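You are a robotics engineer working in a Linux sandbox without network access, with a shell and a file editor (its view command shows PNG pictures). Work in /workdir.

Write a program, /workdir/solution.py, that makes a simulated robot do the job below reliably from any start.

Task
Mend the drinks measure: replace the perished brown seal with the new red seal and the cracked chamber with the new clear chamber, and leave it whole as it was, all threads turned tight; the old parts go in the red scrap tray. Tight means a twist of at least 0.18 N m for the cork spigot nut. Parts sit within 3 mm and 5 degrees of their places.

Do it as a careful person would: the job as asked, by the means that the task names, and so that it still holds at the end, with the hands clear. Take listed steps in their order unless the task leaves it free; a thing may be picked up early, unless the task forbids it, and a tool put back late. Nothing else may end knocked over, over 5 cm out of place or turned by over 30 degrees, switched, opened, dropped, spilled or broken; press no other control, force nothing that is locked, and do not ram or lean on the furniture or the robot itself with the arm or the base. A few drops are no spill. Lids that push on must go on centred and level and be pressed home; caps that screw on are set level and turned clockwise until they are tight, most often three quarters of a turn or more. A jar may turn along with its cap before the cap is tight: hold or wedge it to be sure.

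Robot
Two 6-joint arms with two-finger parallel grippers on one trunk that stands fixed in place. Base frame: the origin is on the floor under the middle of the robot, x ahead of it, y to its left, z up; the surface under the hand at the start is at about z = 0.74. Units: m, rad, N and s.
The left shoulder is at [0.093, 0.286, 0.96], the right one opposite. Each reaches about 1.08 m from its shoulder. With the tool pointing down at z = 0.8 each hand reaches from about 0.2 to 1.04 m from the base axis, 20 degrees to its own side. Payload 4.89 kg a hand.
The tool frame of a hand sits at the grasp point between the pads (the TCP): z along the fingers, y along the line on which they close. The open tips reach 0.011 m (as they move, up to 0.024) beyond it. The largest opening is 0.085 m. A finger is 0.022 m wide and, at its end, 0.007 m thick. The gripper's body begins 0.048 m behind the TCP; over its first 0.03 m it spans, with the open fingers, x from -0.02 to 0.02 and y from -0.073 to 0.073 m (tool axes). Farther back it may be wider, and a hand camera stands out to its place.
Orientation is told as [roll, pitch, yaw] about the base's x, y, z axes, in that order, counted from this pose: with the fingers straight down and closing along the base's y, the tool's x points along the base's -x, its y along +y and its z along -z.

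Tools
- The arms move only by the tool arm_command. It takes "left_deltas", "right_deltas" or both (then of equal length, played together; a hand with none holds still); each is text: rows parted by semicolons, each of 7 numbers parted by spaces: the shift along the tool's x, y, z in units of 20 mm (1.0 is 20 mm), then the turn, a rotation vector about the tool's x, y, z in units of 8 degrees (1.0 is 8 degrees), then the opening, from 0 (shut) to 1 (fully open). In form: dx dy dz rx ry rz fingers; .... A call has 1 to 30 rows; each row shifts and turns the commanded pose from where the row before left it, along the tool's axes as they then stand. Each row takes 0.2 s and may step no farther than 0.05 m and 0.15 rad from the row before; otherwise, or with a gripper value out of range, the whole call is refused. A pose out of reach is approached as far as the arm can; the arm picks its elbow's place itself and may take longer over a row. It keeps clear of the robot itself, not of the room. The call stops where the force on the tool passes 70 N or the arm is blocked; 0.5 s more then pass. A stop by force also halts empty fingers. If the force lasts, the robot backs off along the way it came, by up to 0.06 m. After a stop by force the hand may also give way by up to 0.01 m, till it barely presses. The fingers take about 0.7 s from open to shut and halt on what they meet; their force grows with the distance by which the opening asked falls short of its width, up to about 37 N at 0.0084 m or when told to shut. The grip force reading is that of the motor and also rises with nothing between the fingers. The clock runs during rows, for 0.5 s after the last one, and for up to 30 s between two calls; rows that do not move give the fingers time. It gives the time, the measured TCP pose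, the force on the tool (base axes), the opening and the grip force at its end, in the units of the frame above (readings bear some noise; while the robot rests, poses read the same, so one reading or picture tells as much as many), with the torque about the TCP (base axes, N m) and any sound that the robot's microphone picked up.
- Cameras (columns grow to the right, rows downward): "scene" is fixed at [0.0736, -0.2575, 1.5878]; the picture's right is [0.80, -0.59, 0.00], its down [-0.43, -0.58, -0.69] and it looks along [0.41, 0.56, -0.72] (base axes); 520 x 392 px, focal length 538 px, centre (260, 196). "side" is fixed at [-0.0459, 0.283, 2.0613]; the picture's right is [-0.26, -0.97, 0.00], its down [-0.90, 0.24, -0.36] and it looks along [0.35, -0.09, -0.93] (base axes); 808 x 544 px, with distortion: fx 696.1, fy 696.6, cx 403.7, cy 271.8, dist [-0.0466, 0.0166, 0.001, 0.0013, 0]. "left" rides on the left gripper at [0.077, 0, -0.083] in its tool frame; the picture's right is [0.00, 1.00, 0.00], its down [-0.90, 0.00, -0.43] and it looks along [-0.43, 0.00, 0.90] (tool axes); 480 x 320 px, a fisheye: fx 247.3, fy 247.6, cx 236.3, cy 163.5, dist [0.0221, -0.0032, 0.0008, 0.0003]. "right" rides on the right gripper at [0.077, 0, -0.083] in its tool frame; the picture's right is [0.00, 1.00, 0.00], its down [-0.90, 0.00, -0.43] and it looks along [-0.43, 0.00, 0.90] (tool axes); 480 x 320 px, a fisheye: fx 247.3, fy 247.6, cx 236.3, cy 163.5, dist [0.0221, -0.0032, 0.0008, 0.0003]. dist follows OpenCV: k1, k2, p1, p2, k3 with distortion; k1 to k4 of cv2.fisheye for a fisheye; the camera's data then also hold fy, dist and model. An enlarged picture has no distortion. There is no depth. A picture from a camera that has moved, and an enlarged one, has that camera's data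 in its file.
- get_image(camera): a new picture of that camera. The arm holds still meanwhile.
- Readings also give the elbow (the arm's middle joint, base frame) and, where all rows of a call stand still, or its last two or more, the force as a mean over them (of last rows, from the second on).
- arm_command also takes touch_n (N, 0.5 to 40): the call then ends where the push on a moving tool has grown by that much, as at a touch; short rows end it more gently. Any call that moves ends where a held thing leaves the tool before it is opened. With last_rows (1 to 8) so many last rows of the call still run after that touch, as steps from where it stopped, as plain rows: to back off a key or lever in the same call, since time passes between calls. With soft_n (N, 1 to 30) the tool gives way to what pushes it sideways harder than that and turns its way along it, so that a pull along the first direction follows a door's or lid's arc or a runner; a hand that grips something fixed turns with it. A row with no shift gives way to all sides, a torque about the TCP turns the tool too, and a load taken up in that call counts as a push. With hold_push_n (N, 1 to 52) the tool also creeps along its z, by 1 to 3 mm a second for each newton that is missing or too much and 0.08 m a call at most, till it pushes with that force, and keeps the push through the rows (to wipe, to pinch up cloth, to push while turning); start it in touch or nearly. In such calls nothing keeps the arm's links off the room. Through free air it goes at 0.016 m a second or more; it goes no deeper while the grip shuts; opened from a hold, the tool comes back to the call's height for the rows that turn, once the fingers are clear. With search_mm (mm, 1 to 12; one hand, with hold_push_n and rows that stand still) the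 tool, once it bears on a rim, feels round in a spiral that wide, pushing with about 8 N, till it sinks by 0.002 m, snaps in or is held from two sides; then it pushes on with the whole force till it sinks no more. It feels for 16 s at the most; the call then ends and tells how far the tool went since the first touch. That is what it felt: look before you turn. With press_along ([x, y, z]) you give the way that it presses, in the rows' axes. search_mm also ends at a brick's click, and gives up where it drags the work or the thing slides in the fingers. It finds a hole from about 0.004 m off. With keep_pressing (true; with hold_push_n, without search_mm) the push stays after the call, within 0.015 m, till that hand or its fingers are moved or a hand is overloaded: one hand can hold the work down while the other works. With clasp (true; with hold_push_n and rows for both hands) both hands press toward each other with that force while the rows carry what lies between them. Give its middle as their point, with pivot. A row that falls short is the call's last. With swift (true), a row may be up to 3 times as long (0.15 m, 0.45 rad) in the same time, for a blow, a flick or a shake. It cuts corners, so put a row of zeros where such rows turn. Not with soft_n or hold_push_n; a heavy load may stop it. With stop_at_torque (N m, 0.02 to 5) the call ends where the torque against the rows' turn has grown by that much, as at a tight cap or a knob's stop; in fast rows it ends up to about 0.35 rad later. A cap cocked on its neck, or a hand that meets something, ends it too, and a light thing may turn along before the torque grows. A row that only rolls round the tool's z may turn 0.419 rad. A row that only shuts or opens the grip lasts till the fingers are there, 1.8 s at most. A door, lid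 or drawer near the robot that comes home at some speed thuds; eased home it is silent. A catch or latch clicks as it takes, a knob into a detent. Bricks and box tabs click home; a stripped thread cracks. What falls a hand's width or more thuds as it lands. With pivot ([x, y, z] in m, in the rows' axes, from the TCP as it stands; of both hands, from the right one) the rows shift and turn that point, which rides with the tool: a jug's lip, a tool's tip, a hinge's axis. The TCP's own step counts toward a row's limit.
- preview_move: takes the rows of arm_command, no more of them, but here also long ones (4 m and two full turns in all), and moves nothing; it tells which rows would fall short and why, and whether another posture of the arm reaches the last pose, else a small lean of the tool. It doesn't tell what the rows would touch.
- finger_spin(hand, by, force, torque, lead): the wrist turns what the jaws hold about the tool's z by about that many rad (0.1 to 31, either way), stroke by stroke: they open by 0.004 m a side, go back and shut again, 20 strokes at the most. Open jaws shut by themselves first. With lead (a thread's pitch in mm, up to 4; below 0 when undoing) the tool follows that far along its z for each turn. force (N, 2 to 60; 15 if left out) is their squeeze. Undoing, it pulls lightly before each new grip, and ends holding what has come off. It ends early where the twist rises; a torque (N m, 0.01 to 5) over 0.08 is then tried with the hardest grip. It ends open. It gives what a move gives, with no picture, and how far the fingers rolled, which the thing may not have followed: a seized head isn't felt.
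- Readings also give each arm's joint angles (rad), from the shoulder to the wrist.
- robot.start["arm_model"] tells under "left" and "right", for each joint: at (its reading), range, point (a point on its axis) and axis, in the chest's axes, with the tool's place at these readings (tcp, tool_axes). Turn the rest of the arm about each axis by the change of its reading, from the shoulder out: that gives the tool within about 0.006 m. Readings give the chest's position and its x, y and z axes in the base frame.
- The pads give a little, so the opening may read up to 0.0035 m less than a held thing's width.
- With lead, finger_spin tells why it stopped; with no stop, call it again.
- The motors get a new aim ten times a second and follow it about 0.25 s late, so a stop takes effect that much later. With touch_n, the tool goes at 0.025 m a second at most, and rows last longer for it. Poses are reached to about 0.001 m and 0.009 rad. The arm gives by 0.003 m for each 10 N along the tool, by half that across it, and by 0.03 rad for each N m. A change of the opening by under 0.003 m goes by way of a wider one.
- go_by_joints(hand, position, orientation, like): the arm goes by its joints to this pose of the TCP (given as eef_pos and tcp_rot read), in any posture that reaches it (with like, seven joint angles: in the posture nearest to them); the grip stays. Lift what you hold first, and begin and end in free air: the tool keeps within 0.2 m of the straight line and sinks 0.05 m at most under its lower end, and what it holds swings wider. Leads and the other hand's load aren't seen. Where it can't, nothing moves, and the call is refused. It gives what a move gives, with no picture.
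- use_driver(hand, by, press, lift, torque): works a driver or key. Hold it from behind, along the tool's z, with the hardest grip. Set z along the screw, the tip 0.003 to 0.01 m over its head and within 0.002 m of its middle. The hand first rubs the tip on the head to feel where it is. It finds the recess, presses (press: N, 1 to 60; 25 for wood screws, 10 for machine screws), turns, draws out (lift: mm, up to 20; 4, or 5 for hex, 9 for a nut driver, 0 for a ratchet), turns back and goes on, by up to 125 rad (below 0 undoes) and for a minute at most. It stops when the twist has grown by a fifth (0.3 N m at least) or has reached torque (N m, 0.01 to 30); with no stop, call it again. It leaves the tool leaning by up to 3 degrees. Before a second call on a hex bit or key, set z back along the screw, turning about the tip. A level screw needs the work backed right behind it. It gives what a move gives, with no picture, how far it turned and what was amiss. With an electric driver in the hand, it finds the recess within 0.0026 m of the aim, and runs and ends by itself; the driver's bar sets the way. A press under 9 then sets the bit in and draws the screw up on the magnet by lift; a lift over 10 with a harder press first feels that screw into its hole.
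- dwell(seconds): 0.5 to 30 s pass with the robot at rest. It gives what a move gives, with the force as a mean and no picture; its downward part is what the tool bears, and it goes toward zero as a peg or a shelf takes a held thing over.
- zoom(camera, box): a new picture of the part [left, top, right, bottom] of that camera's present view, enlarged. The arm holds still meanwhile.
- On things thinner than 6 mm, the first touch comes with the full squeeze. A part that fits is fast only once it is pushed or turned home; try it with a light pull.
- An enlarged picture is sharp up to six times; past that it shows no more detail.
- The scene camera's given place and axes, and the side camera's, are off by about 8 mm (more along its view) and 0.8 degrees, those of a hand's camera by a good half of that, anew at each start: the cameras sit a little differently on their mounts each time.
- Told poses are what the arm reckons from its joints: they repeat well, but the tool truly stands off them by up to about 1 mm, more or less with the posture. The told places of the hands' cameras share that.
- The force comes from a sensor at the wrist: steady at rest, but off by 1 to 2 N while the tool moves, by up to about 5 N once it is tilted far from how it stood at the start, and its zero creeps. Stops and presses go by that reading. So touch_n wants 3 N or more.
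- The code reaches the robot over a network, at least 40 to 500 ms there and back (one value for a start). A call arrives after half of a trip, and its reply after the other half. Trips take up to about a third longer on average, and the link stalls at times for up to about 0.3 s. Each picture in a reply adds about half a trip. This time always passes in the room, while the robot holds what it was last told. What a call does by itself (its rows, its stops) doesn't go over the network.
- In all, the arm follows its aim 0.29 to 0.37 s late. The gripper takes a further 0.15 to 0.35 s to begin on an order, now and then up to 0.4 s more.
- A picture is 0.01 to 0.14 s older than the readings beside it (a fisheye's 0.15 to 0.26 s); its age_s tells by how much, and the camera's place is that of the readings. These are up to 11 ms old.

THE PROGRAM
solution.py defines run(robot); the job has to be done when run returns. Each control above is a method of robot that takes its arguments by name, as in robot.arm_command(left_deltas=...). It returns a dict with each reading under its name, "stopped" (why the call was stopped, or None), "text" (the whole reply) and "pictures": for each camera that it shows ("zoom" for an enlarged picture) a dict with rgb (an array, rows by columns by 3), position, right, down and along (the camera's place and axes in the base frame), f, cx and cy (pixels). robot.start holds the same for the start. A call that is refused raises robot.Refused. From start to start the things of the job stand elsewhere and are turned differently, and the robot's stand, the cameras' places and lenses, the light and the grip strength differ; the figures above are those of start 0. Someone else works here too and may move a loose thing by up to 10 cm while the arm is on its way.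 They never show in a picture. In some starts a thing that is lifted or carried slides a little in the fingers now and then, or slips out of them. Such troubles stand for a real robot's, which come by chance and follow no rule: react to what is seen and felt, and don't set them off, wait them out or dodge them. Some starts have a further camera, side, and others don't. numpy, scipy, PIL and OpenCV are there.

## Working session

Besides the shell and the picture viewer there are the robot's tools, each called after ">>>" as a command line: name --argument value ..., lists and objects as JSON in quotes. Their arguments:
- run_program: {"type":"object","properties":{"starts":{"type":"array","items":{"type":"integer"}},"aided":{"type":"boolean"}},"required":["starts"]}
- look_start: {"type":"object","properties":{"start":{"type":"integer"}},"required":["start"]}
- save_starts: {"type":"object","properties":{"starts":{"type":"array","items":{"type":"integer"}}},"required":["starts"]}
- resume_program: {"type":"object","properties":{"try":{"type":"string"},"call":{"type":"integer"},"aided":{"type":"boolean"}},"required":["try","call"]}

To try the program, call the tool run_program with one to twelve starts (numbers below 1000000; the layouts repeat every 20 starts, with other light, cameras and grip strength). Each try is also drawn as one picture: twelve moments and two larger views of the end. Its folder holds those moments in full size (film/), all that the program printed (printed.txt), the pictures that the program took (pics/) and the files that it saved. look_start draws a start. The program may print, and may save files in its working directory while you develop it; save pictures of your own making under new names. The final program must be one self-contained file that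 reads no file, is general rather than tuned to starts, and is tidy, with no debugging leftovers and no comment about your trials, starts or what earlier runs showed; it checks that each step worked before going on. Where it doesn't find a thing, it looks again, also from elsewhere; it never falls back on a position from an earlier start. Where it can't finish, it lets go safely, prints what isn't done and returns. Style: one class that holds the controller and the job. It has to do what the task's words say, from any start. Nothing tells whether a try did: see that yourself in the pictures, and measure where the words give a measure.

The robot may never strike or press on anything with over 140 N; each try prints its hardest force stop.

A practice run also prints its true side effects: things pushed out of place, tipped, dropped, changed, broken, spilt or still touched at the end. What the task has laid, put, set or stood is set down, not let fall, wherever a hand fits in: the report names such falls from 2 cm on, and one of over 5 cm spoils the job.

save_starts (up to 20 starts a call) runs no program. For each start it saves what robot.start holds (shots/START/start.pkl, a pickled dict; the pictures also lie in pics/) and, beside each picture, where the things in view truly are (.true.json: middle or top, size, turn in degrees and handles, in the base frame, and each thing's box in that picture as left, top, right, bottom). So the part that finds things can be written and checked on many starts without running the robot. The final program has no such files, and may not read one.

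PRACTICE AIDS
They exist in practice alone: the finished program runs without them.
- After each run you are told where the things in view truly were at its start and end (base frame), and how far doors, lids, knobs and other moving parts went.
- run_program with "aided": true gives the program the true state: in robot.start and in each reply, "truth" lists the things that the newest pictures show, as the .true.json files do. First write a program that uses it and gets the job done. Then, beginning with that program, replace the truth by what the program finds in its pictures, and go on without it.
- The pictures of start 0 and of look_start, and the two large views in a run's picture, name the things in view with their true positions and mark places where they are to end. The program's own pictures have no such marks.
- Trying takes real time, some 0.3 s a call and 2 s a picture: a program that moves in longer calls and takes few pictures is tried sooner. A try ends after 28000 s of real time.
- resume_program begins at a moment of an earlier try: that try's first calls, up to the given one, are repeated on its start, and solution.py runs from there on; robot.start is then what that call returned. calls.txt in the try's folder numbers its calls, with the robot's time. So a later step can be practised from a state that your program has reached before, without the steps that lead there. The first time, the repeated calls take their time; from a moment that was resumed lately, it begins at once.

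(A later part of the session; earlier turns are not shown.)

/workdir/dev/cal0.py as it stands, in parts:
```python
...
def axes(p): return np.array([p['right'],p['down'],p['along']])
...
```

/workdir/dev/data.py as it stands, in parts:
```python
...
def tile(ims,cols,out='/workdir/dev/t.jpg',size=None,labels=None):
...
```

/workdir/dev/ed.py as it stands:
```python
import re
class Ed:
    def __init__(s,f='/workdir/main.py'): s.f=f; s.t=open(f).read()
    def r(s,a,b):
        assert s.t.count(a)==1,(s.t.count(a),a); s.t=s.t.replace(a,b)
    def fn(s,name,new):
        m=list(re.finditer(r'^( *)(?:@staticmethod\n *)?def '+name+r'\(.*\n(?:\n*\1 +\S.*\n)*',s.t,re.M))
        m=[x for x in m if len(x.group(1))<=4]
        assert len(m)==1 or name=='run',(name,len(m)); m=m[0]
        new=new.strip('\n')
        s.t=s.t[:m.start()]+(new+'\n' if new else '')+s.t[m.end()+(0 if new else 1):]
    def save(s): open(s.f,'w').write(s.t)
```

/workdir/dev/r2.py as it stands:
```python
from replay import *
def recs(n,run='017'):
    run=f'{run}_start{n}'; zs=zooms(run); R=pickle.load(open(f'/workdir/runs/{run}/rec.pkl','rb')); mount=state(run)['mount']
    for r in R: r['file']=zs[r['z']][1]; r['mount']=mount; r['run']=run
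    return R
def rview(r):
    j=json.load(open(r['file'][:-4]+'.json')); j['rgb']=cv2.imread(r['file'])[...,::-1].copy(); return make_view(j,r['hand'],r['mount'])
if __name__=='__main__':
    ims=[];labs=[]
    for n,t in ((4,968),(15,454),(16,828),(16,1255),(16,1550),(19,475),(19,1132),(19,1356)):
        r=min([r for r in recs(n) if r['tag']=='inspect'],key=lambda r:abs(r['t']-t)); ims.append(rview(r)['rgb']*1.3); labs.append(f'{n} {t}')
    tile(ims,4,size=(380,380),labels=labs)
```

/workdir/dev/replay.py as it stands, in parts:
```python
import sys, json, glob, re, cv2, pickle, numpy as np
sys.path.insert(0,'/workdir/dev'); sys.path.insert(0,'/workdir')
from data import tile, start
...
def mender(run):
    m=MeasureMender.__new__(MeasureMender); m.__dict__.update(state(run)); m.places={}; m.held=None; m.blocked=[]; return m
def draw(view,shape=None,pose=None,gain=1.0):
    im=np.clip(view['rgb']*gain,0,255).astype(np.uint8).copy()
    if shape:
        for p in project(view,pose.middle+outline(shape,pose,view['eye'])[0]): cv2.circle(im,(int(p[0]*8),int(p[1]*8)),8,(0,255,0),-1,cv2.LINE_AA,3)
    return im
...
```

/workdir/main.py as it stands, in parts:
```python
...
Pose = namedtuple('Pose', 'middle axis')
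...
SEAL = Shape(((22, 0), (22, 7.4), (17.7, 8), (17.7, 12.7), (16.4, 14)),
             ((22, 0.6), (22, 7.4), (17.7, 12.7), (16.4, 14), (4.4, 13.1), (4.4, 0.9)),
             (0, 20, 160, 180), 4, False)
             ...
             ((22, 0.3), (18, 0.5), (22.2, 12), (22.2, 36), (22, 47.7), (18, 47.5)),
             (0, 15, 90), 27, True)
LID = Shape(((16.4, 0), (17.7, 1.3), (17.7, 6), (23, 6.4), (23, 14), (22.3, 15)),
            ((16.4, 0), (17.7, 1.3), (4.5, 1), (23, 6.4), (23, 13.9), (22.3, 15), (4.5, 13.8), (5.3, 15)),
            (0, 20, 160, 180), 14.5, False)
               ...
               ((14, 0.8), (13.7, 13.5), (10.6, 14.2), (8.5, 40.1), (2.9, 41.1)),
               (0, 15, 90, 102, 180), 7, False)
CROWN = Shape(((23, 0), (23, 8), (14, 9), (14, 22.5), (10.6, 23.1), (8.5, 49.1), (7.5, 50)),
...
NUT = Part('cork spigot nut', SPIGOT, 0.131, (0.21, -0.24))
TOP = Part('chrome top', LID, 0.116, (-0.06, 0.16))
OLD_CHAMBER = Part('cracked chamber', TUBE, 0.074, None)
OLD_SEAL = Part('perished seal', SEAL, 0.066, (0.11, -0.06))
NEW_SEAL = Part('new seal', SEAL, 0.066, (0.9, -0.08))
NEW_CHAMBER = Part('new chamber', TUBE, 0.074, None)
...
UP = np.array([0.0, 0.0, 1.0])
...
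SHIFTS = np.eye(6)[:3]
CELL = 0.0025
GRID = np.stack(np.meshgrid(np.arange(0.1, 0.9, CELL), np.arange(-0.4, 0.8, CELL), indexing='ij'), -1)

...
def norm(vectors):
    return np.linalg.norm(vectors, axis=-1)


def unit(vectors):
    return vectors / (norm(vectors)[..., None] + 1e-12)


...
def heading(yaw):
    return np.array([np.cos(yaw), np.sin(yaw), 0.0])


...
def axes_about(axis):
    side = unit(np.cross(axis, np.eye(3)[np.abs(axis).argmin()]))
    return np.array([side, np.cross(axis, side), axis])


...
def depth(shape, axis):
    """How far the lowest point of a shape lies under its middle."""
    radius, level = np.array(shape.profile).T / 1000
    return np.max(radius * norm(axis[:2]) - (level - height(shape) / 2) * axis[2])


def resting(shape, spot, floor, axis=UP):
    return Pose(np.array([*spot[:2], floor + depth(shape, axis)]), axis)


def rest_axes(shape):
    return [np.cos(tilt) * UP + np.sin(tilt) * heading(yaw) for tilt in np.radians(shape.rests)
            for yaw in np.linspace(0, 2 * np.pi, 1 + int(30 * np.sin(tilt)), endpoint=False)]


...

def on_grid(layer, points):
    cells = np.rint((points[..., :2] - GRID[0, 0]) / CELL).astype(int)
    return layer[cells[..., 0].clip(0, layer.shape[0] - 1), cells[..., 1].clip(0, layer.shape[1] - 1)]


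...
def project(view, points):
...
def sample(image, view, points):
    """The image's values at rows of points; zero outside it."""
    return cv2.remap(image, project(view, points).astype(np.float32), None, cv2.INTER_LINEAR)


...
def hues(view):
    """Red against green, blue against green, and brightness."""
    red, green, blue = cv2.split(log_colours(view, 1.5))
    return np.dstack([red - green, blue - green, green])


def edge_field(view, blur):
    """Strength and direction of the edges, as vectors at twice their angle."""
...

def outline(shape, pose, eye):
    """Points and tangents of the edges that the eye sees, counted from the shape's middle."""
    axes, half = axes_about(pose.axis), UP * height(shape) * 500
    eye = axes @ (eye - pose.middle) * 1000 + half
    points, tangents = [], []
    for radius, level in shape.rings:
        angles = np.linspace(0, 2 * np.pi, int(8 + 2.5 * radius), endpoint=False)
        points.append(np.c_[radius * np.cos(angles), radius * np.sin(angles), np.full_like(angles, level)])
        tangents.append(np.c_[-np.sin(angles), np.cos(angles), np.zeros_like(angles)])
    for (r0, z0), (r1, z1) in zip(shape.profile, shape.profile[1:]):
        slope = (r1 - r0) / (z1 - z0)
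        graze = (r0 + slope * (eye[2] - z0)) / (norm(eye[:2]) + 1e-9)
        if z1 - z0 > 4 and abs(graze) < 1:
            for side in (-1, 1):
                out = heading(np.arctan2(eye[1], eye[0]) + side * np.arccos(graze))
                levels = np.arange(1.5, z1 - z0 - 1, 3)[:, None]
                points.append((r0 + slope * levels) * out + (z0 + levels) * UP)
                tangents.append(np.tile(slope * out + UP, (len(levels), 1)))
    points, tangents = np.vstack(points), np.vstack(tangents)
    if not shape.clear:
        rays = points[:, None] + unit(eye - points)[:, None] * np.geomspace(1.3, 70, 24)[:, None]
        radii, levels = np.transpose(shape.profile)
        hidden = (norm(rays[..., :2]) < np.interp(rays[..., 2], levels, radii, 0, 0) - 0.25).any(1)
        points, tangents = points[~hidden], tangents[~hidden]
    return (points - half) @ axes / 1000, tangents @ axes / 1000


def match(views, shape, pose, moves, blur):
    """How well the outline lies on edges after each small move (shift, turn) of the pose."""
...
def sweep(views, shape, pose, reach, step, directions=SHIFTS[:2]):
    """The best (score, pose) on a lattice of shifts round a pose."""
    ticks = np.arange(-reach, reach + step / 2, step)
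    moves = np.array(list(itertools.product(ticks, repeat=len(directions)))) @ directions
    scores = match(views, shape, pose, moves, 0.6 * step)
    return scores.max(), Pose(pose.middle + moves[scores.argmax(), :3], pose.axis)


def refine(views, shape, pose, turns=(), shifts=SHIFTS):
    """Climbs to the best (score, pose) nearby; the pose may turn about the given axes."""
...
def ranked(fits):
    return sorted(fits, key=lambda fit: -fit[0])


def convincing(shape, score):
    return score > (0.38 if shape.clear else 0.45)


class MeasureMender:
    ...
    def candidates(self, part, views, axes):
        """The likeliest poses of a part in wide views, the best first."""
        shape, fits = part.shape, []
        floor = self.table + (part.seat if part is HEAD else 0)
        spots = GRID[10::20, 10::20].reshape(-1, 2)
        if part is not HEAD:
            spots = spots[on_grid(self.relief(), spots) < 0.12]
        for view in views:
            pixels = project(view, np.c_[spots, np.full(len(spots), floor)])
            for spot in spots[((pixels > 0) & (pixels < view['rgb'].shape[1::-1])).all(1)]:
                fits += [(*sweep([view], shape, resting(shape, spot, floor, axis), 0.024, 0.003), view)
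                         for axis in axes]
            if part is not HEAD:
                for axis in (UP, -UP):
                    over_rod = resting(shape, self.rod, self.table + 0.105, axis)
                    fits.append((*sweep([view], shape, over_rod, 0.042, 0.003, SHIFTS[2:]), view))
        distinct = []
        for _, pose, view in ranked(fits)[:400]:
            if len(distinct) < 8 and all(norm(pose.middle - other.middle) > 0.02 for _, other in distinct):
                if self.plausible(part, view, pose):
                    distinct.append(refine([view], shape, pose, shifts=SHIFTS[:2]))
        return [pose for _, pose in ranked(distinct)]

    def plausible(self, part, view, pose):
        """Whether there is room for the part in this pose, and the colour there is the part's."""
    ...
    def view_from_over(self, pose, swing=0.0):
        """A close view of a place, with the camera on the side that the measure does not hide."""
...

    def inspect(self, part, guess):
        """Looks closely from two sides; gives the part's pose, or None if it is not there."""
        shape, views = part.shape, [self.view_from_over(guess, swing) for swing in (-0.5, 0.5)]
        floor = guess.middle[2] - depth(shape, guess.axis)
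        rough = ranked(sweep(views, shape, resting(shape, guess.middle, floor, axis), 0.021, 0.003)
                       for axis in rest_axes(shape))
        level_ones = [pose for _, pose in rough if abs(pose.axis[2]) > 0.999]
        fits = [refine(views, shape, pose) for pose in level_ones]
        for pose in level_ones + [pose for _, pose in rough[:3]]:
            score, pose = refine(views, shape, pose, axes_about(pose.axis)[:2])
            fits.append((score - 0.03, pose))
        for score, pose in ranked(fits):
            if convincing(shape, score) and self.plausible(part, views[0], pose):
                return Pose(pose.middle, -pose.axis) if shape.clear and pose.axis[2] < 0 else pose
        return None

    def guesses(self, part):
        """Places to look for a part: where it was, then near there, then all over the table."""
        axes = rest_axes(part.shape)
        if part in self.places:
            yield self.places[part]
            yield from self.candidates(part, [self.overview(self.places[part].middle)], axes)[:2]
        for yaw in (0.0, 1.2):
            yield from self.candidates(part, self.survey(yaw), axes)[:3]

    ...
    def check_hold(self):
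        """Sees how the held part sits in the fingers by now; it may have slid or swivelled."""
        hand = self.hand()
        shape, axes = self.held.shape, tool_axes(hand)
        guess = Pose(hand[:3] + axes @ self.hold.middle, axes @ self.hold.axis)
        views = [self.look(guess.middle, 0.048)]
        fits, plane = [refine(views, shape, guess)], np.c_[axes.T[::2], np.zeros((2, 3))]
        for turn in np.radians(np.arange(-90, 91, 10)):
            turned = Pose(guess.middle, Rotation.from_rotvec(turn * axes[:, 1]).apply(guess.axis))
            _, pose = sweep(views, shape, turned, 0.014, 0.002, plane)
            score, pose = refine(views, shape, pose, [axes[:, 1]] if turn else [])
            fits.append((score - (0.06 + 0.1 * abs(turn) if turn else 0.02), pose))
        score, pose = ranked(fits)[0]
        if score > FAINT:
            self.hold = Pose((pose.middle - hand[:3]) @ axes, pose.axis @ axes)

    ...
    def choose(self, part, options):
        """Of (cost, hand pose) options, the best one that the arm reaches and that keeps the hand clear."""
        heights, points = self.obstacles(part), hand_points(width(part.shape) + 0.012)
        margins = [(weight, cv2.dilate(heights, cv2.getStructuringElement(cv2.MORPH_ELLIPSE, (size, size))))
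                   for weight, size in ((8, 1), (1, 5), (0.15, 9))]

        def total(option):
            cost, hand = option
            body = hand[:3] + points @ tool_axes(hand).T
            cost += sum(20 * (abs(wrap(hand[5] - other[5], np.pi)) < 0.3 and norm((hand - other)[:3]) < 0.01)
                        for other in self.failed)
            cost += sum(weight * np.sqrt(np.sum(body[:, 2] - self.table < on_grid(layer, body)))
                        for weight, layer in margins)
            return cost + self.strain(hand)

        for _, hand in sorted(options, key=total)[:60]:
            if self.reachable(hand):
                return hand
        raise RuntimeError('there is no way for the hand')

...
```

```bash
cd /workdir; cat > dev/ev_inspect.py <<'EOF'
from r2 import *
import time
PARTS={p.name:p for p in (NUT,TOP,OLD_CHAMBER,OLD_SEAL,NEW_SEAL,NEW_CHAMBER)}
def cases(run='017',ns=(4,9,12,15,16,19)):
    for n in ns:
        R=recs(n,run); last=None
        for i,r in enumerate(R):
            if 'pose' in r:
                pose=Pose(*r['pose'])
                if last is not None and norm(pose.middle-last.middle)<0.002 and abs(pose.axis@last.axis)>0.99: continue
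                last=pose
                yield n,R[i-1],r,pose
def mend(r):
    m=mender(r['run']); m.places={PARTS[k]:Pose(*v) for k,v in r['places'].items()}; m.failed=[]; return m
if __name__=='__main__':
    bad=0;tot=0;t0=time.time()
    sel=sys.argv[1:] and [int(a) for a in sys.argv[1:]] or (4,9,12,15,16,19)
    for n,a,b,pose in cases(ns=sel):
        part=PARTS[b['part']]; m=mend(b); vs=[rview(a),rview(b)]; it=iter(vs)
        m.view_from_over=lambda *a: next(it)
        guess=resting(part.shape,b['point'],m.table)
        got=m.inspect(part,guess)
        ts=match(vs,part.shape,pose,np.zeros((1,6)),0.0003)[0]
        dot=got and (abs(got.axis@pose.axis) if part.shape.clear else got.axis@pose.axis)
        ok=got is not None and norm(got.middle-pose.middle)<0.002 and dot>0.99
        tot+=1;bad+=not ok
        if not ok or ts<0.5: print('ok ' if ok else 'BAD',n,round(b['t']),part.name,'z',round(pose.middle[2]-m.table,3),'tilt',np.degrees(np.arccos(pose.axis[2])).round(),'true',round(float(ts),2),got and ((got.middle-pose.middle).round(4),np.degrees(np.arccos(min(dot,1))).round()),flush=True)
    print(bad,'of',tot,round(time.time()-t0),'s')
EOF
cd dev; (python3 ev_inspect.py 4 9 12 > /tmp/a1.txt & python3 ev_inspect.py 15 16 19 > /tmp/a2.txt; wait); cat /tmp/a1.txt /tmp/a2.txt
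```

```text
BAD 4 517 new chamber z 0.09 tilt 0.0 true 0.47 None
BAD 4 889 perished seal z 0.012 tilt 0.0 true 0.57 (array([ 0.   , -0.   , -0.006]), np.float64(180.0))
BAD 4 968 perished seal z 0.01 tilt 180.0 true 0.68 None
BAD 4 1212 cork spigot nut z 0.013 tilt 100.0 true 0.5 None
BAD 9 394 cork spigot nut z 0.014 tilt 102.0 true 0.63 None
BAD 9 677 new seal z 0.01 tilt 10.0 true 0.83 (array([-0.0001, -0.0006, -0.005 ]), np.float64(175.0))
BAD 9 776 cracked chamber z 0.032 tilt 72.0 true 0.49 None
BAD 9 819 cracked chamber z 0.026 tilt 90.0 true 0.47 None
BAD 9 834 perished seal z 0.011 tilt 0.0 true 0.67 (array([ 0.0001, -0.    , -0.0062]), np.float64(180.0))
BAD 9 1230 new chamber z 0.09 tilt 0.0 true 0.47 None
BAD 12 460 cork spigot nut z 0.019 tilt 180.0 true 0.64 None
BAD 12 515 cork spigot nut z 0.014 tilt 100.0 true 0.6 None
ok  12 1042 cracked chamber z 0.024 tilt 90.0 true 0.45 (array([ 0.0001, -0.0001, -0.0004]), np.float64(0.0))
ok  12 1095 cracked chamber z 0.027 tilt 89.0 true 0.43 (array([-0.    , -0.0001, -0.    ]), np.float64(0.0))
BAD 12 1114 perished seal z 0.012 tilt 0.0 true 0.68 (array([ 0.    , -0.    , -0.0061]), np.float64(180.0))
BAD 12 1161 perished seal z 0.02 tilt 48.0 true 0.49 None
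BAD 12 1297 perished seal z 0.011 tilt 0.0 true 0.69 (array([-0.    ,  0.    , -0.0058]), np.float64(180.0))
ok  12 1468 new chamber z 0.022 tilt 90.0 true 0.46 (array([-0.    , -0.    ,  0.0001]), np.float64(0.0))
BAD 12 1503 new chamber z 0.025 tilt 90.0 true 0.39 None
ok  12 1534 new chamber z 0.022 tilt 89.0 true 0.47 (array([ 0.0001,  0.    , -0.0001]), np.float64(0.0))
16 of 93 93 s
BAD 15 454 cork spigot nut z 0.011 tilt 100.0 true 0.64 None
BAD 15 511 cork spigot nut z 0.011 tilt 100.0 true 0.62 None
BAD 15 1065 cracked chamber z 0.023 tilt 89.0 true 0.42 None
BAD 15 1119 cracked chamber z 0.027 tilt 90.0 true 0.45 None
BAD 15 1137 perished seal z 0.01 tilt 0.0 true 0.67 (array([-0.0001, -0.0001, -0.0058]), np.float64(180.0))
ok  15 1412 new chamber z 0.023 tilt 90.0 true 0.48 (array([ 0.    , -0.0001, -0.0002]), np.float64(0.0))
BAD 16 455 cork spigot nut z 0.013 tilt 100.0 true 0.63 None
BAD 16 720 chrome top z 0.02 tilt 59.0 true 0.73 None
BAD 16 828 new seal z 0.024 tilt 45.0 true 0.88 (array([-0.0001,  0.0018, -0.0005]), np.float64(14.0))
BAD 16 1177 perished seal z 0.011 tilt 0.0 true 0.73 (array([ 0.0001, -0.0001, -0.0063]), np.float64(180.0))
BAD 16 1550 cork spigot nut z 0.017 tilt 100.0 true 0.71 None
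BAD 16 1575 cork spigot nut z 0.016 tilt 99.0 true 0.73 None
ok  19 475 new chamber z 0.023 tilt 90.0 true 0.49 (array([-0.    ,  0.    ,  0.0001]), np.float64(0.0))
BAD 19 690 chrome top z 0.014 tilt 26.0 true 0.74 None
BAD 19 1035 cracked chamber z 0.021 tilt 90.0 true 0.4 None
BAD 19 1077 cracked chamber z 0.028 tilt 89.0 true 0.38 None
BAD 19 1092 perished seal z 0.012 tilt 0.0 true 0.63 (array([ 0.0001, -0.    , -0.0061]), np.float64(180.0))
BAD 19 1356 cork spigot nut z 0.012 tilt 100.0 true 0.62 None
16 of 69 68 s
```

```bash
cd /workdir; cat > dev/ev2.py <<'EOF'
from ev_inspect import *
def sphere(step, clear):
    out=[]
    for tilt in np.radians(np.arange(0, 91 if clear else 181, step)):
        out+=[np.cos(tilt)*UP+np.sin(tilt)*heading(y) for y in np.linspace(0,2*np.pi,1+int(360/step*np.sin(tilt)),endpoint=False)]
    return out
def npts(vs,shape,pose): return np.mean([len(outline(shape,pose,v['eye'])[0]) for v in vs])
sel=[int(a) for a in sys.argv[2:]]; step=float(sys.argv[1])
res=[]
for n,a,b,pose in cases(ns=sel):
    part=PARTS[b['part']]; m=mend(b); vs=[rview(a),rview(b)]; shape=part.shape
    tilt=np.degrees(np.arccos(pose.axis[2]))
    intray=pose.middle[2]-depth(shape,pose.axis)-m.table>0.0025
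    if tilt<3 and not intray: continue
    if pose.middle[2]-m.table>0.06: continue
    t0=time.time()
    rough=ranked(sweep(vs,shape,resting(shape,b['point'],m.table+lv,ax),0.018,step) for ax in sphere(12 if not shape.clear else 10,shape.clear) for lv in (0,0.005))
    t1=time.time()
    fits=[]
    for k,(s,p) in enumerate(rough[:40]):
        s2,q=refine(vs,shape,p,axes_about(p.axis)[:2])
        dot=abs(q.axis@pose.axis) if shape.clear else q.axis@pose.axis
        ok=norm(q.middle-pose.middle)<0.002 and dot>0.99
        fits.append((float(s2),ok,k,npts(vs,shape,q),q))
    good=[f for f in fits if f[1]]; badf=ranked([f for f in fits if not f[1]])
    ts=match(vs,part.shape,pose,np.zeros((1,6)),0.0003)[0]
    g=ranked(good)[0] if good else None; w=badf[0] if badf else None
    print(n,round(b['t']),part.name,'tilt',round(tilt),'true',round(float(ts),2),'first',min([f[2] for f in good],default=None),'good',g and (round(g[0],2),g[3]),'wrong',w and (round(w[0],2),w[3],(w[4].middle-pose.middle).round(4)*1e3,np.degrees(np.arccos(min(1,w[4].axis@pose.axis))).round()),f'{t1-t0:.0f}+{time.time()-t1:.0f}s',flush=True)
EOF
cd dev; (timeout 560 python3 ev2.py 0.002 4 9 12 > /tmp/a1.txt & timeout 560 python3 ev2.py 0.002 15 16 19 > /tmp/a2.txt; wait); cat /tmp/a1.txt /tmp/a2.txt | sed 's/np.float64//g; s/array//g' | awk '{ if ($0 !~ /first 0 / || $0 ~ /seal/) print }' | cut -c1-170; cat /tmp/a1.txt /tmp/a2.txt | wc -l
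```

```text
4 715 new seal tilt 180 true 0.88 first 0 good (0.91, (112.5)) wrong (0.9, (111.0), ([ 0.7,  0.3, -0.9]), (10.0)) 4+4s
4 889 perished seal tilt 0 true 0.57 first 36 good (0.57, (218.0)) wrong (0.72, (114.0), ([ 0. , -0. , -5.9]), (180.0)) 4+4s
4 923 perished seal tilt 180 true 0.82 first 0 good (0.82, (114.5)) wrong (0.77, (111.5), ([ 1.2, -0.1, -1.4]), (9.0)) 4+4s
4 968 perished seal tilt 180 true 0.68 first 0 good (0.72, (111.5)) wrong (0.72, (110.0), ([ 1.1, -0.1, -0.4]), (12.0)) 4+4s
4 1212 cork spigot nut tilt 100 true 0.5 first 2 good (0.5, (113.0)) wrong (0.32, (73.5), ([-5.9,  4.2, -6.1]), (87.0)) 3+3s
4 1460 cork spigot nut tilt 100 true 0.67 first 4 good (0.67, (81.5)) wrong (0.38, (93.0), ([-0.2,  0.4, -8.4]), (36.0)) 3+4s
9 394 cork spigot nut tilt 102 true 0.63 first 3 good (0.63, (91.5)) wrong (0.5, (82.0), ([ 1.7,  4.3, -9.9]), (25.0)) 3+3s
9 677 new seal tilt 10 true 0.83 first 1 good (0.83, (215.5)) wrong (0.86, (112.5), ([-0.5, -0.8, -4.3]), (172.0)) 4+5s
9 834 perished seal tilt 0 true 0.67 first 30 good (0.67, (218.0)) wrong (0.79, (115.5), ([ 0.2, -0. , -6.3]), (179.0)) 4+4s
9 873 perished seal tilt 155 true 0.89 first 0 good (0.89, (114.0)) wrong None 4+4s
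9 917 perished seal tilt 180 true 0.9 first 0 good (0.9, (115.0)) wrong (0.8, (111.5), ([0.5, 0.4, 0.1]), (12.0)) 4+4s
12 746 chrome top tilt 160 true 0.78 first 1 good (0.77, (218.5)) wrong (0.71, (200.5), ([ 1.6,  0.2, -4.6]), (178.0)) 5+6s
12 1114 perished seal tilt 0 true 0.68 first 25 good (0.68, (218.5)) wrong (0.83, (115.0), ([ 0., -0., -6.]), (180.0)) 4+4s
12 1161 perished seal tilt 48 true 0.49 first None good None wrong (0.46, (127.0), ([-19.2,  25.6, -16.8]), (150.0)) 4+3s
12 1297 perished seal tilt 0 true 0.69 first 21 good (0.69, (219.0)) wrong (0.83, (116.0), ([ 0.2,  0. , -6.2]), (179.0)) 4+4s
15 454 cork spigot nut tilt 100 true 0.64 first 31 good (0.64, (88.5)) wrong (0.38, (106.0), ([-15.3, -26.6,  -4.8]), (57.0)) 3+3s
15 511 cork spigot nut tilt 100 true 0.62 first 38 good (0.62, (91.5)) wrong (0.4, (76.0), ([-0.4, 18.2, -8. ]), (96.0)) 3+4s
15 1137 perished seal tilt 0 true 0.67 first 34 good (0.67, (219.0)) wrong (0.81, (114.0), ([ 0.2,  0. , -6.3]), (178.0)) 4+4s
15 1184 perished seal tilt 180 true 0.83 first 0 good (0.83, (115.0)) wrong (0.79, (111.5), ([ 0.4,  0.3, -0.3]), (10.0)) 4+5s
15 1236 perished seal tilt 180 true 0.9 first 0 good (0.91, (115.0)) wrong (0.85, (112.5), ([ 0.6, -0.1, -0.6]), (9.0)) 4+4s
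16 455 cork spigot nut tilt 100 true 0.63 first 1 good (0.62, (92.0)) wrong (0.41, (87.0), ([-2.6,  3.5, 11.2]), (40.0)) 3+3s
16 828 new seal tilt 45 true 0.88 first 0 good (0.88, (175.5)) wrong (0.73, (127.5), ([ 0.6,  3.8, -4. ]), (179.0)) 4+3s
16 1177 perished seal tilt 0 true 0.73 first 22 good (0.73, (219.0)) wrong (0.84, (115.0), ([ 0.2, -0.1, -6.5]), (179.0)) 4+4s
16 1255 perished seal tilt 165 true 0.88 first 0 good (0.88, (106.5)) wrong (0.35, (131.0), ([ -3.4,   9.6, -11.5]), (44.0)) 4+4s
16 1481 perished seal tilt 159 true 0.89 first 0 good (0.89, (113.0)) wrong (0.37, (124.5), ([-12.4,   5.2,  -6.8]), (58.0)) 4+4s
16 1550 cork spigot nut tilt 100 true 0.71 first 4 good (0.71, (83.0)) wrong (0.44, (90.5), ([-0.5,  1.8, -9.6]), (39.0)) 3+3s
16 1575 cork spigot nut tilt 99 true 0.73 first 9 good (0.73, (82.0)) wrong (0.52, (101.5), ([ 26.3, -15.6, -19.8]), (148.0)) 3+3s
19 830 new seal tilt 180 true 0.9 first 0 good (0.9, (113.5)) wrong (0.9, (113.0), ([ 0.6,  0.1, -1. ]), (8.0)) 4+3s
19 898 new seal tilt 180 true 0.9 first 1 good (0.91, (116.0)) wrong (0.9, (113.0), ([ 0.7,  0.2, -1. ]), (10.0)) 4+4s
19 1092 perished seal tilt 0 true 0.63 first 21 good (0.63, (218.5)) wrong (0.79, (115.0), ([ 0.2,  0.1, -6.2]), (179.0)) 3+3s
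19 1132 perished seal tilt 164 true 0.77 first 0 good (0.78, (111.5)) wrong None 3+3s
70
```

```bash
cd /workdir; cat > dev/ev3.py <<'EOF'
from ev_inspect import *
def sphere(step, clear):
    out=[]
    for tilt in np.radians(np.arange(0, 91 if clear else 181, step)):
        out+=[np.cos(tilt)*UP+np.sin(tilt)*heading(y) for y in np.linspace(0,2*np.pi,1+int(360/step*np.sin(tilt)),endpoint=False)]
    return out
NB=12
def field(view,rho,mode):
    key=(mode,round(rho))
    if key not in view['fields']:
        e=edge_field(view,0.8); maps=[]; rho=max(round(rho),1)
        for k in range(NB):
            a=2*np.pi*k/NB; r=(e[...,0]*np.cos(a)+e[...,1]*np.sin(a)).astype(np.float32)
            if mode=='dil': r=cv2.dilate(r,cv2.getStructuringElement(cv2.MORPH_ELLIPSE,(2*rho+1,2*rho+1)))
            elif mode=='dil2':
                d=cv2.dilate(r,cv2.getStructuringElement(cv2.MORPH_ELLIPSE,(2*rho+1,2*rho+1))); r=cv2.GaussianBlur(d,(0,0),rho/2)
            elif mode=='rect': r=cv2.GaussianBlur(np.maximum(r,0),(0,0),rho)*rho/1.5
            elif mode=='dilsq':
                r=cv2.dilate(np.maximum(r,0)**2,cv2.getStructuringElement(cv2.MORPH_ELLIPSE,(2*rho+1,2*rho+1)))
            maps.append(r)
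        if mode.endswith('2'): maps=np.array(maps); maps-=0.5*maps.mean(0)
        view['fields'][key]=np.vstack(maps)
    return view['fields'][key]
def sweep2(views,shape,pose,reach,step,mode):
    if mode=='base': return sweep(views,shape,pose,reach,step)
    ticks=np.arange(-reach,reach+step/2,step); moves=np.array(list(itertools.product(ticks,ticks,[0])))
    total=0
    for view in views:
        points,tangents=outline(shape,pose,view['eye']); placed=pose.middle+points
        du,dv=unit(project(view,placed+tangents*0.1)-project(view,placed)).T
        k=np.rint(np.arctan2(dv,du)*NB/np.pi).astype(int)%NB
        H=view['rgb'].shape[0]
        px=project(view,placed+moves[:,None]); px[...,1]=px[...,1].clip(0,H-1)+k*H
        total+=cv2.remap(field(view,0.6*step*view['f']/norm(pose.middle-view['eye']),mode),px.astype(np.float32),None,cv2.INTER_NEAREST).mean(1)
    return total.max()/len(views),Pose(pose.middle+moves[total.argmax()],pose.axis)
if __name__=='__main__':
  VAR=[('base',0.003),('base',0.0013),('dil',0.002),('dil2',0.002),('rect',0.002),('dilsq',0.002),('dil2',0.003)]
  print(VAR)
  for n,a,b,pose in cases(ns=[int(a) for a in sys.argv[1:]]):
    part=PARTS[b['part']]; m=mend(b); vs=[rview(a),rview(b)]; shape=part.shape
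    tilt=np.degrees(np.arccos(pose.axis[2]))
    if tilt<30 or shape in (SEAL,LID) or pose.middle[2]-m.table>0.06: continue
    out=[]
    for mode,step in VAR:
        rough=ranked(sweep2(vs,shape,resting(shape,b['point'],m.table+lv,ax),0.015,step,mode) for ax in sphere(13 if not shape.clear else 10,shape.clear) for lv in (0.002,))
        out.append(next((k for k,(s,q) in enumerate(rough) if norm(q.middle-pose.middle)<0.006 and (abs(q.axis@pose.axis) if shape.clear else q.axis@pose.axis)>0.975),None))
    print(n,round(b['t']),part.name,round(tilt),out,flush=True)
EOF
cd dev; (timeout 570 python3 ev3.py 4 9 12 > /tmp/a1.txt & timeout 570 python3 ev3.py 15 16 19 > /tmp/a2.txt; wait); cat /tmp/a1.txt /tmp/a2.txt
```

```text
[('base', 0.003), ('base', 0.0013), ('dil', 0.002), ('dil2', 0.002), ('rect', 0.002), ('dilsq', 0.002), ('dil2', 0.003)]
4 418 cork spigot nut 101 [20, 0, 0, 0, 3, 0, 0]
4 1212 cork spigot nut 100 [30, 0, 0, 0, 6, 0, 0]
4 1460 cork spigot nut 100 [14, 1, 2, 0, 2, 0, 0]
9 394 cork spigot nut 102 [38, 0, 0, 0, 10, 0, 0]
9 498 new chamber 90 [0, 0, 0, 0, 0, 0, 0]
9 776 cracked chamber 72 [3, 0, 0, 0, 2, 0, 0]
9 819 cracked chamber 90 [10, 0, 0, 0, 0, 0, 0]
9 1055 new chamber 90 [0, 0, 0, 0, 0, 0, 0]
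12 460 cork spigot nut 180 [0, 0, 3, 2, 0, 3, 1]
12 515 cork spigot nut 100 [24, 0, 0, 0, 5, 0, 0]
12 1042 cracked chamber 90 [0, 0, 0, 0, 0, 0, 0]
12 1095 cracked chamber 89 [1, 0, 0, 0, 1, 0, 0]
12 1351 cork spigot nut 101 [4, 0, 0, 0, 1, 0, 0]
12 1468 new chamber 90 [0, 0, 0, 0, 0, 0, 0]
12 1503 new chamber 90 [2, 0, 0, 0, 0, 0, 0]
12 1534 new chamber 89 [0, 0, 0, 0, 0, 0, 0]
12 1644 cork spigot nut 102 [1, 0, 0, 0, 0, 0, 0]
12 1762 new chamber 89 [0, 0, 0, 0, 0, 0, 0]
[('base', 0.003), ('base', 0.0013), ('dil', 0.002), ('dil2', 0.002), ('rect', 0.002), ('dilsq', 0.002), ('dil2', 0.003)]
15 454 cork spigot nut 100 [26, 0, 0, 0, 20, 0, 0]
15 511 cork spigot nut 100 [41, 0, 1, 0, 34, 0, 0]
15 1065 cracked chamber 89 [40, 0, 0, 0, 4, 0, 0]
15 1119 cracked chamber 90 [2, 0, 0, 0, 2, 0, 0]
15 1298 new chamber 90 [0, 0, 0, 0, 0, 0, 0]
15 1412 new chamber 90 [0, 0, 0, 0, 0, 0, 0]
16 455 cork spigot nut 100 [59, 0, 0, 0, 29, 0, 0]
16 560 new chamber 90 [0, 0, 0, 0, 0, 0, 0]
16 1550 cork spigot nut 100 [52, 5, 1, 0, 14, 0, 0]
16 1575 cork spigot nut 99 [57, 9, 1, 0, 32, 0, 0]
16 1837 new chamber 90 [0, 0, 0, 0, 0, 0, 0]
16 1992 new chamber 90 [0, 0, 0, 0, 0, 0, 0]
19 385 cork spigot nut 100 [0, 0, 0, 0, 0, 0, 0]
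19 475 new chamber 90 [0, 0, 0, 0, 0, 0, 0]
19 1035 cracked chamber 90 [0, 0, 0, 0, 0, 0, 0]
19 1077 cracked chamber 89 [0, 0, 0, 0, 0, 0, 0]
19 1356 cork spigot nut 100 [45, 0, 0, 0, 1, 0, 0]
```

```bash
cd /workdir; cat > /tmp/e.py <<'EOF'
import sys; sys.path.insert(0,'/workdir/dev')
from ed import Ed
e=Ed()
e.fn('rest_axes','''def axes_at(tilts):
    """Directions all round, at these tilts in degrees."""
    return [np.cos(tilt) * UP + np.sin(tilt) * heading(yaw) for tilt in np.radians(tilts)
            for yaw in np.linspace(0, 2 * np.pi, 1 + int(26 * np.sin(tilt)), endpoint=False)]
''')
e.r("axes = rest_axes(part.shape)","axes = axes_at(part.shape.rests)")
e.r("(0, 15, 90, 102, 180)","(0, 100, 180)")
e.r("(0, 15, 90), 27","(0, 90), 27")
e.r('''def outline(shape, pose, eye):''','''def spread_field(view, reach):
    """For each of some directions, how strongly an edge runs that way within reach; one map under another."""
    fields, reach = view['fields'], max(round(reach), 1)
    if ('spread', reach) not in fields:
        maps = [cv2.dilate(edge_field(view, 0) @ np.float32(heading(angle)[:2]), disc(reach))
                for angle in np.linspace(0, 2 * np.pi, BINS, endpoint=False)]
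        maps = np.array([cv2.GaussianBlur(layer, (0, 0), reach / 2) for layer in maps])
        fields['spread', reach] = np.vstack(maps - maps.mean(0) / 2)
    return fields['spread', reach]


def outline(shape, pose, eye):''')
e.r('''def on_grid(layer, points):''','''def disc(radius):
    return cv2.getStructuringElement(cv2.MORPH_ELLIPSE, (2 * radius + 1, 2 * radius + 1))


def on_grid(layer, points):''')
e.r("""        margins = [(weight, cv2.dilate(heights, cv2.getStructuringElement(cv2.MORPH_ELLIPSE, (size, size))))
                   for weight, size in ((8, 1), (1, 5), (0.15, 9))]
""","""        margins = [(weight, cv2.dilate(heights, disc(cells))) for weight, cells in ((8, 0), (1, 2), (0.15, 4))]
""")
e.r("CELL = 0.0025\n","BINS = 10\nCELL = 0.0025\n")
e.fn('match','''def imaged(view, shape, pose):
    """An outline's points, twice its direction in the picture at each, and the pixels to a metre there."""
    points, tangents = outline(shape, pose, view['eye'])
    du, dv = (project(view, pose.middle + points + tangents) - project(view, pose.middle + points)).T
    return points, 2 * np.arctan2(dv, du), view['f'] / norm(pose.middle - view['eye'])


def match(views, shape, pose, moves, blur):
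    """How well the outline lies on edges after each small move (shift, turn) of the pose."""
    total = 0
    for view in views:
        points, angles, scale = imaged(view, shape, pose)
        moved = pose.middle + points + moves[:, None, :3] + np.cross(moves[:, None, 3:], points)
        edges = sample(edge_field(view, blur * scale), view, moved)
        total += (edges[..., 0] @ np.cos(angles) + edges[..., 1] @ np.sin(angles)) / len(points)
    return total / len(views)
''')
e.fn('sweep','''def sweep(views, shape, pose, reach, step, directions=np.eye(3)[:2]):
    """The best (rough score, pose) on a lattice of shifts round a pose."""
    ticks = np.arange(-reach, reach + step / 2, step)
    middles = pose.middle + np.array(list(itertools.product(ticks, repeat=len(directions)))) @ directions
    scores = 0
    for view in views:
        points, angles, scale = imaged(view, shape, pose)
        pixels, rows = project(view, middles[:, None] + points), len(view['rgb'])
        maps = np.rint(angles * BINS / (2 * np.pi)) % BINS
        pixels[..., 1] = np.where(np.abs(pixels[..., 1] - rows / 2) < rows / 2 - 1, pixels[..., 1] + maps * rows, -9)
        field = spread_field(view, 0.6 * step * scale)
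        scores += cv2.remap(field, pixels.astype(np.float32), None, cv2.INTER_NEAREST).mean(1)
    return scores.max(), Pose(middles[scores.argmax()], pose.axis)
''')
e.r("0.042, 0.003, SHIFTS[2:])","0.042, 0.003, [UP])")
e.r("""        fits, plane = [refine(views, shape, guess)], np.c_[axes.T[::2], np.zeros((2, 3))]
""","""        fits = [refine(views, shape, guess)]
""")
e.r("0.014, 0.002, plane)","0.014, 0.002, axes.T[::2])")
e.fn('inspect','''    def inspect(self, part, guess):
        """Looks closely from two sides; gives the part's pose, or None if it is not there."""
        shape, views = part.shape, [self.view_from_over(guess, swing) for swing in (-0.5, 0.5)]
        floor = guess.middle[2] - depth(shape, guess.axis)
        rough = ranked(sweep(views, shape, resting(shape, guess.middle, floor, axis), 0.021, 0.003)
                       for axis in axes_at(range(0, 91 if shape.clear else 181, 15)))
        level_ones = [pose for _, pose in rough if abs(pose.axis[2]) > 0.999]
        fits = [(*refine(views, shape, pose), 0.2) for pose in level_ones]
        fits += [(*refine(views, shape, pose, axes_about(pose.axis)[:2]), 0.23)
                 for pose in level_ones + [pose for _, pose in rough[:8]]]
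        # Of poses that fit, the one that accounts for the most edges wins; a level one is likelier.
        fits = [((score - doubt) * len(outline(shape, pose, views[0]['eye'])[0]), pose)
                for score, pose, doubt in fits if convincing(shape, score) and self.plausible(part, views[0], pose)]
        pose = fits and ranked(fits)[0][1]
        return pose and (Pose(pose.middle, -pose.axis) if shape.clear and pose.axis[2] < 0 else pose) or None
''')
e.save()
EOF
python3 /tmp/e.py; cd dev; (python3 ev_inspect.py 4 9 12 > /tmp/a1.txt & python3 ev_inspect.py 15 16 19 > /tmp/a2.txt; wait); cat /tmp/a1.txt /tmp/a2.txt
```

```text
BAD 4 517 new chamber z 0.09 tilt 0.0 true 0.47 None
BAD 4 968 perished seal z 0.01 tilt 180.0 true 0.68 None
ok  9 776 cracked chamber z 0.032 tilt 72.0 true 0.49 (array([-0.0001,  0.    ,  0.0003]), np.float64(0.0))
ok  9 819 cracked chamber z 0.026 tilt 90.0 true 0.47 (array([ 0.    , -0.    , -0.0001]), np.float64(0.0))
BAD 9 1230 new chamber z 0.09 tilt 0.0 true 0.47 None
BAD 12 460 cork spigot nut z 0.019 tilt 180.0 true 0.64 None
ok  12 1042 cracked chamber z 0.024 tilt 90.0 true 0.45 (array([ 0.    , -0.0001, -0.    ]), np.float64(0.0))
ok  12 1095 cracked chamber z 0.027 tilt 89.0 true 0.43 (array([-0.,  0., -0.]), np.float64(0.0))
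ok  12 1161 perished seal z 0.02 tilt 48.0 true 0.49 (array([-0.    , -0.    ,  0.0001]), np.float64(0.0))
ok  12 1468 new chamber z 0.022 tilt 90.0 true 0.46 (array([-0.    , -0.    ,  0.0001]), np.float64(0.0))
ok  12 1503 new chamber z 0.025 tilt 90.0 true 0.39 (array([ 0.    , -0.0002, -0.0008]), np.float64(0.0))
ok  12 1534 new chamber z 0.022 tilt 89.0 true 0.47 (array([ 0.0001,  0.    , -0.0001]), np.float64(0.0))
4 of 93 210 s
ok  15 1065 cracked chamber z 0.023 tilt 89.0 true 0.42 (array([-0.0001, -0.0001, -0.    ]), np.float64(0.0))
ok  15 1119 cracked chamber z 0.027 tilt 90.0 true 0.45 (array([-0.    , -0.0001,  0.    ]), np.float64(0.0))
ok  15 1412 new chamber z 0.023 tilt 90.0 true 0.48 (array([0.    , 0.    , 0.0001]), np.float64(0.0))
ok  19 475 new chamber z 0.023 tilt 90.0 true 0.49 (array([-0.0001,  0.    ,  0.0004]), np.float64(0.0))
BAD 19 690 chrome top z 0.014 tilt 26.0 true 0.74 None
ok  19 1035 cracked chamber z 0.021 tilt 90.0 true 0.4 (array([-0.    ,  0.0001,  0.    ]), np.float64(0.0))
ok  19 1077 cracked chamber z 0.028 tilt 89.0 true 0.38 (array([ 0.,  0., -0.]), np.float64(0.0))
1 of 69 162 s
```

```bash
cd /workdir/dev; cat > ev4.py <<'EOF'
from ev_inspect import *
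ims=[]
for n,t in ((4,968),(12,460),(19,690)):
  for n,a,b,pose in cases(ns=[n]):
    if abs(b['t']-t)<1:
        part=PARTS[b['part']]; m=mend(b); vs=[rview(a),rview(b)]
        for v in vs:
            ims.append(draw(v,part.shape,pose,1.2))
            corners = project(v, pose.middle + outline(part.shape, pose, v['eye'])[0]).astype(np.int32)
            inside = cv2.fillConvexPoly(np.zeros(v['rgb'].shape[:2], np.uint8), cv2.convexHull(corners), 1) > 0
            h=(hues(v)[inside] - m.table_hue)
            print(n,part.name,m.plausible(part,v,pose),np.median(h,0),np.mean(norm(h[:,:2]-part.tint)<0.06+0.25*norm(part.tint)))
tile(ims,3,size=(380,380))
EOF
python3 ev4.py
```

```text
4 perished seal False [ 0.1123 -0.0641 -0.5664] 0.9149472998819843
4 perished seal False [ 0.1137 -0.0614 -0.4903] 0.9357019273327164
12 cork spigot nut False [-0.0501  0.1524 -0.8192] 0.058130190195553176
12 cork spigot nut False [-0.0512  0.1499 -0.8492] 0.05453415045741185
19 chrome top False [-0.0588  0.1533  0.0872] 0.9198008425890464
19 chrome top False [-0.0544  0.1506  0.0893] 0.887961568212352
```

View /workdir/dev/t.jpg

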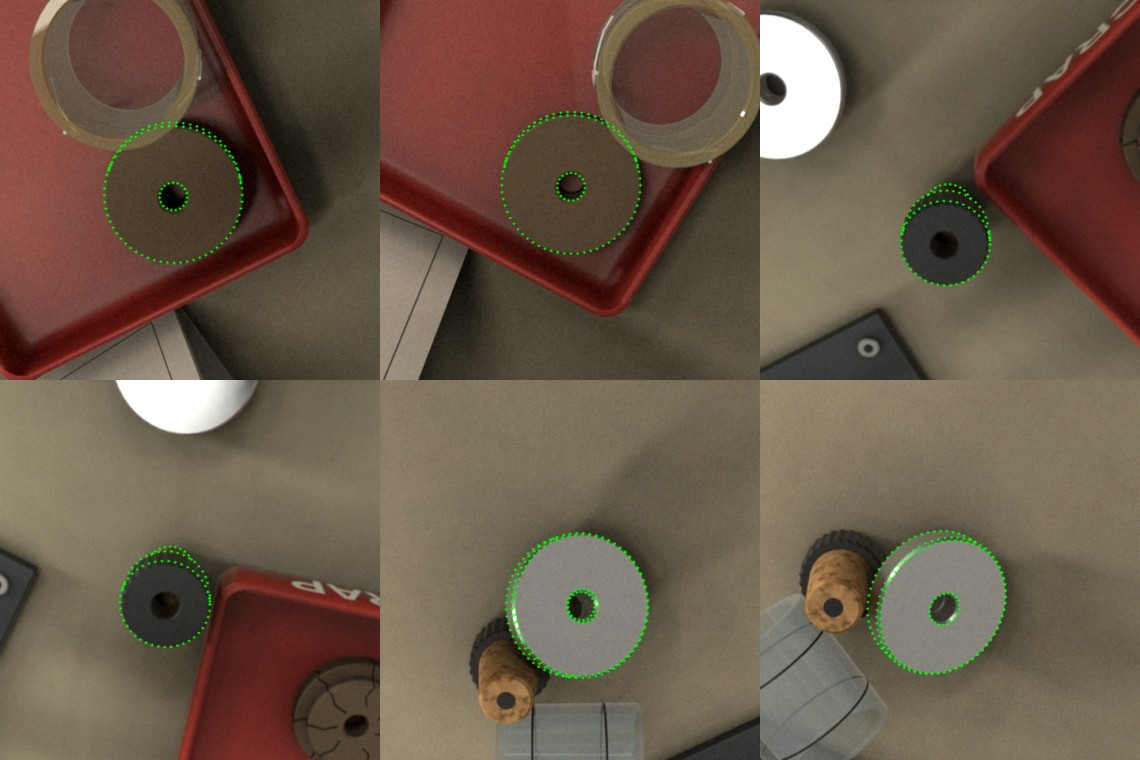

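```bash
cd /workdir; python3 - <<'EOF'
import sys; sys.path.insert(0,'/workdir/dev')
from ed import Ed
e=Ed()
e.r("norm((pose.middle - place.middle)[:2]) < 0.025:","norm((pose.middle - place.middle)[:2]) < 0.02:")
e.r("""        pose = fits and ranked(fits)[0][1]
        return pose and (Pose(pose.middle, -pose.axis) if shape.clear and pose.axis[2] < 0 else pose) or None
""","""        for _, pose in ranked(fits):
            return Pose(pose.middle, -pose.axis) if shape.clear and pose.axis[2] < 0 else pose
        return None
""")
e.save()
EOF
cd dev; cat > ev5.py <<'EOF'
from ev_inspect import *
WORD = {NUT: 'spigot', TOP: 'chrome', OLD_CHAMBER: 'cracked', OLD_SEAL: 'perished', NEW_SEAL: 'new red', NEW_CHAMBER: 'new clear'}
tot=bad=0; t0=time.time()
for n in [int(a) for a in sys.argv[1:]]:
    last=None
    for r in recs(n):
        if r['tag']!='overview': continue
        part=PARTS[r['part']]; t=next((t for t in r['truth'] if WORD[part] in t['name']),None)
        if not t: continue
        c=np.array(t['centre'])
        if last is not None and norm(c-last)<0.003: continue
        last=c
        if t['tilt']<3 and c[2]<0.77 and tot%3: tot+=1; continue
        v=rview(r); m=mend(r); px=project(v,c)
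        if not ((px>10)&(px<np.array(v['rgb'].shape[1::-1])-10)).all(): continue
        cs=m.candidates(part,[v],axes_at(part.shape.rests))
        rank=next((k for k,p in enumerate(cs) if norm(p.middle-c)<0.02),None); tot+=1
        if rank!=0: bad+=1; print(n,round(r['t']),part.name,c,t['tilt'],'rank',rank,len(cs),flush=True)
print(bad,tot,time.time()-t0,v['rgb'].shape)
EOF
(timeout 570 python3 ev5.py 4 9 12 > /tmp/a1.txt & timeout 570 python3 ev5.py 15 16 19 > /tmp/a2.txt; wait); cat /tmp/a1.txt /tmp/a2.txt
```

```text
9 769 cracked chamber [0.518 0.312 0.772] 72 rank 3 8
12 451 cork spigot nut [0.399 0.263 0.76 ] 180 rank None 2
12 1034 cracked chamber [0.292 0.123 0.762] 90 rank 4 8
12 1086 cracked chamber [0.474 0.361 0.766] 90 rank None 8
12 1459 new chamber [0.395 0.25  0.762] 90 rank 1 8
12 1753 new chamber [0.363 0.077 0.762] 90 rank 2 8
6 92 391.61804246902466 (480, 480, 3)
15 1056 cracked chamber [0.342 0.09  0.762] 90 rank 7 8
16 445 cork spigot nut [0.481 0.237 0.752] 102 rank 1 5
16 712 chrome top [0.437 0.067 0.76 ] 59 rank 2 8
16 1828 new chamber [0.431 0.298 0.762] 90 rank 5 8
16 1984 new chamber [0.67  0.236 0.762] 90 rank 2 8
19 683 chrome top [0.398 0.157 0.754] 26 rank None 8
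19 1027 cracked chamber [0.622 0.414 0.762] 90 rank 5 8
19 1070 cracked chamber [0.438 0.382 0.766] 90 rank None 8
8 68 320.20119738578796 (480, 480, 3)
```

```bash
cd /workdir/dev; cat > ev6.py <<'EOF'
from ev_inspect import *
WORD = {NUT: 'spigot', TOP: 'chrome', OLD_CHAMBER: 'cracked', OLD_SEAL: 'perished', NEW_SEAL: 'new red', NEW_CHAMBER: 'new clear'}
ims=[]
for n,tt in ((12,1034),(12,1086),(15,1056),(16,1828),(19,1027),(19,1070)):
    r=min([r for r in recs(n) if r['tag']=='overview'],key=lambda r:abs(r['t']-tt))
    part=PARTS[r['part']]; t=next((t for t in r['truth'] if WORD[part] in t['name']),None); c=np.array(t['centre'])
    v=rview(r); m=mend(r)
    cs=m.candidates(part,[v],axes_at(part.shape.rests))
    im=draw(v,gain=1.2)
    for k,p in enumerate(cs):
        for q in project(v,p.middle+outline(part.shape,p,v['eye'])[0])[::2]: cv2.circle(im,(int(q[0]),int(q[1])),0,(0,255,0),-1)
        s=match([v],part.shape,p,np.zeros((1,6)),0.0003)[0]; s2=refine([v],part.shape,p,axes_about(p.axis)[:2])[0]
        cv2.putText(im,f'{k}:{s:.2f}/{s2:.2f}',tuple(project(v,p.middle).astype(int)+[-30,0]),0,0.45,(255,255,0),1)
    best=ranked(refine([v],part.shape,Pose(c,a),[UP]) for a in axes_at([90]))[0]
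    cv2.putText(im,f'true {best[0]:.2f}',(5,20),0,0.6,(255,255,255),1); cv2.circle(im,tuple(project(v,c).astype(int)),4,(255,0,255),-1)
    ims.append(im)
tile(ims,3,size=(480,480))
EOF
python3 ev6.py
```

```text
(no output)
```

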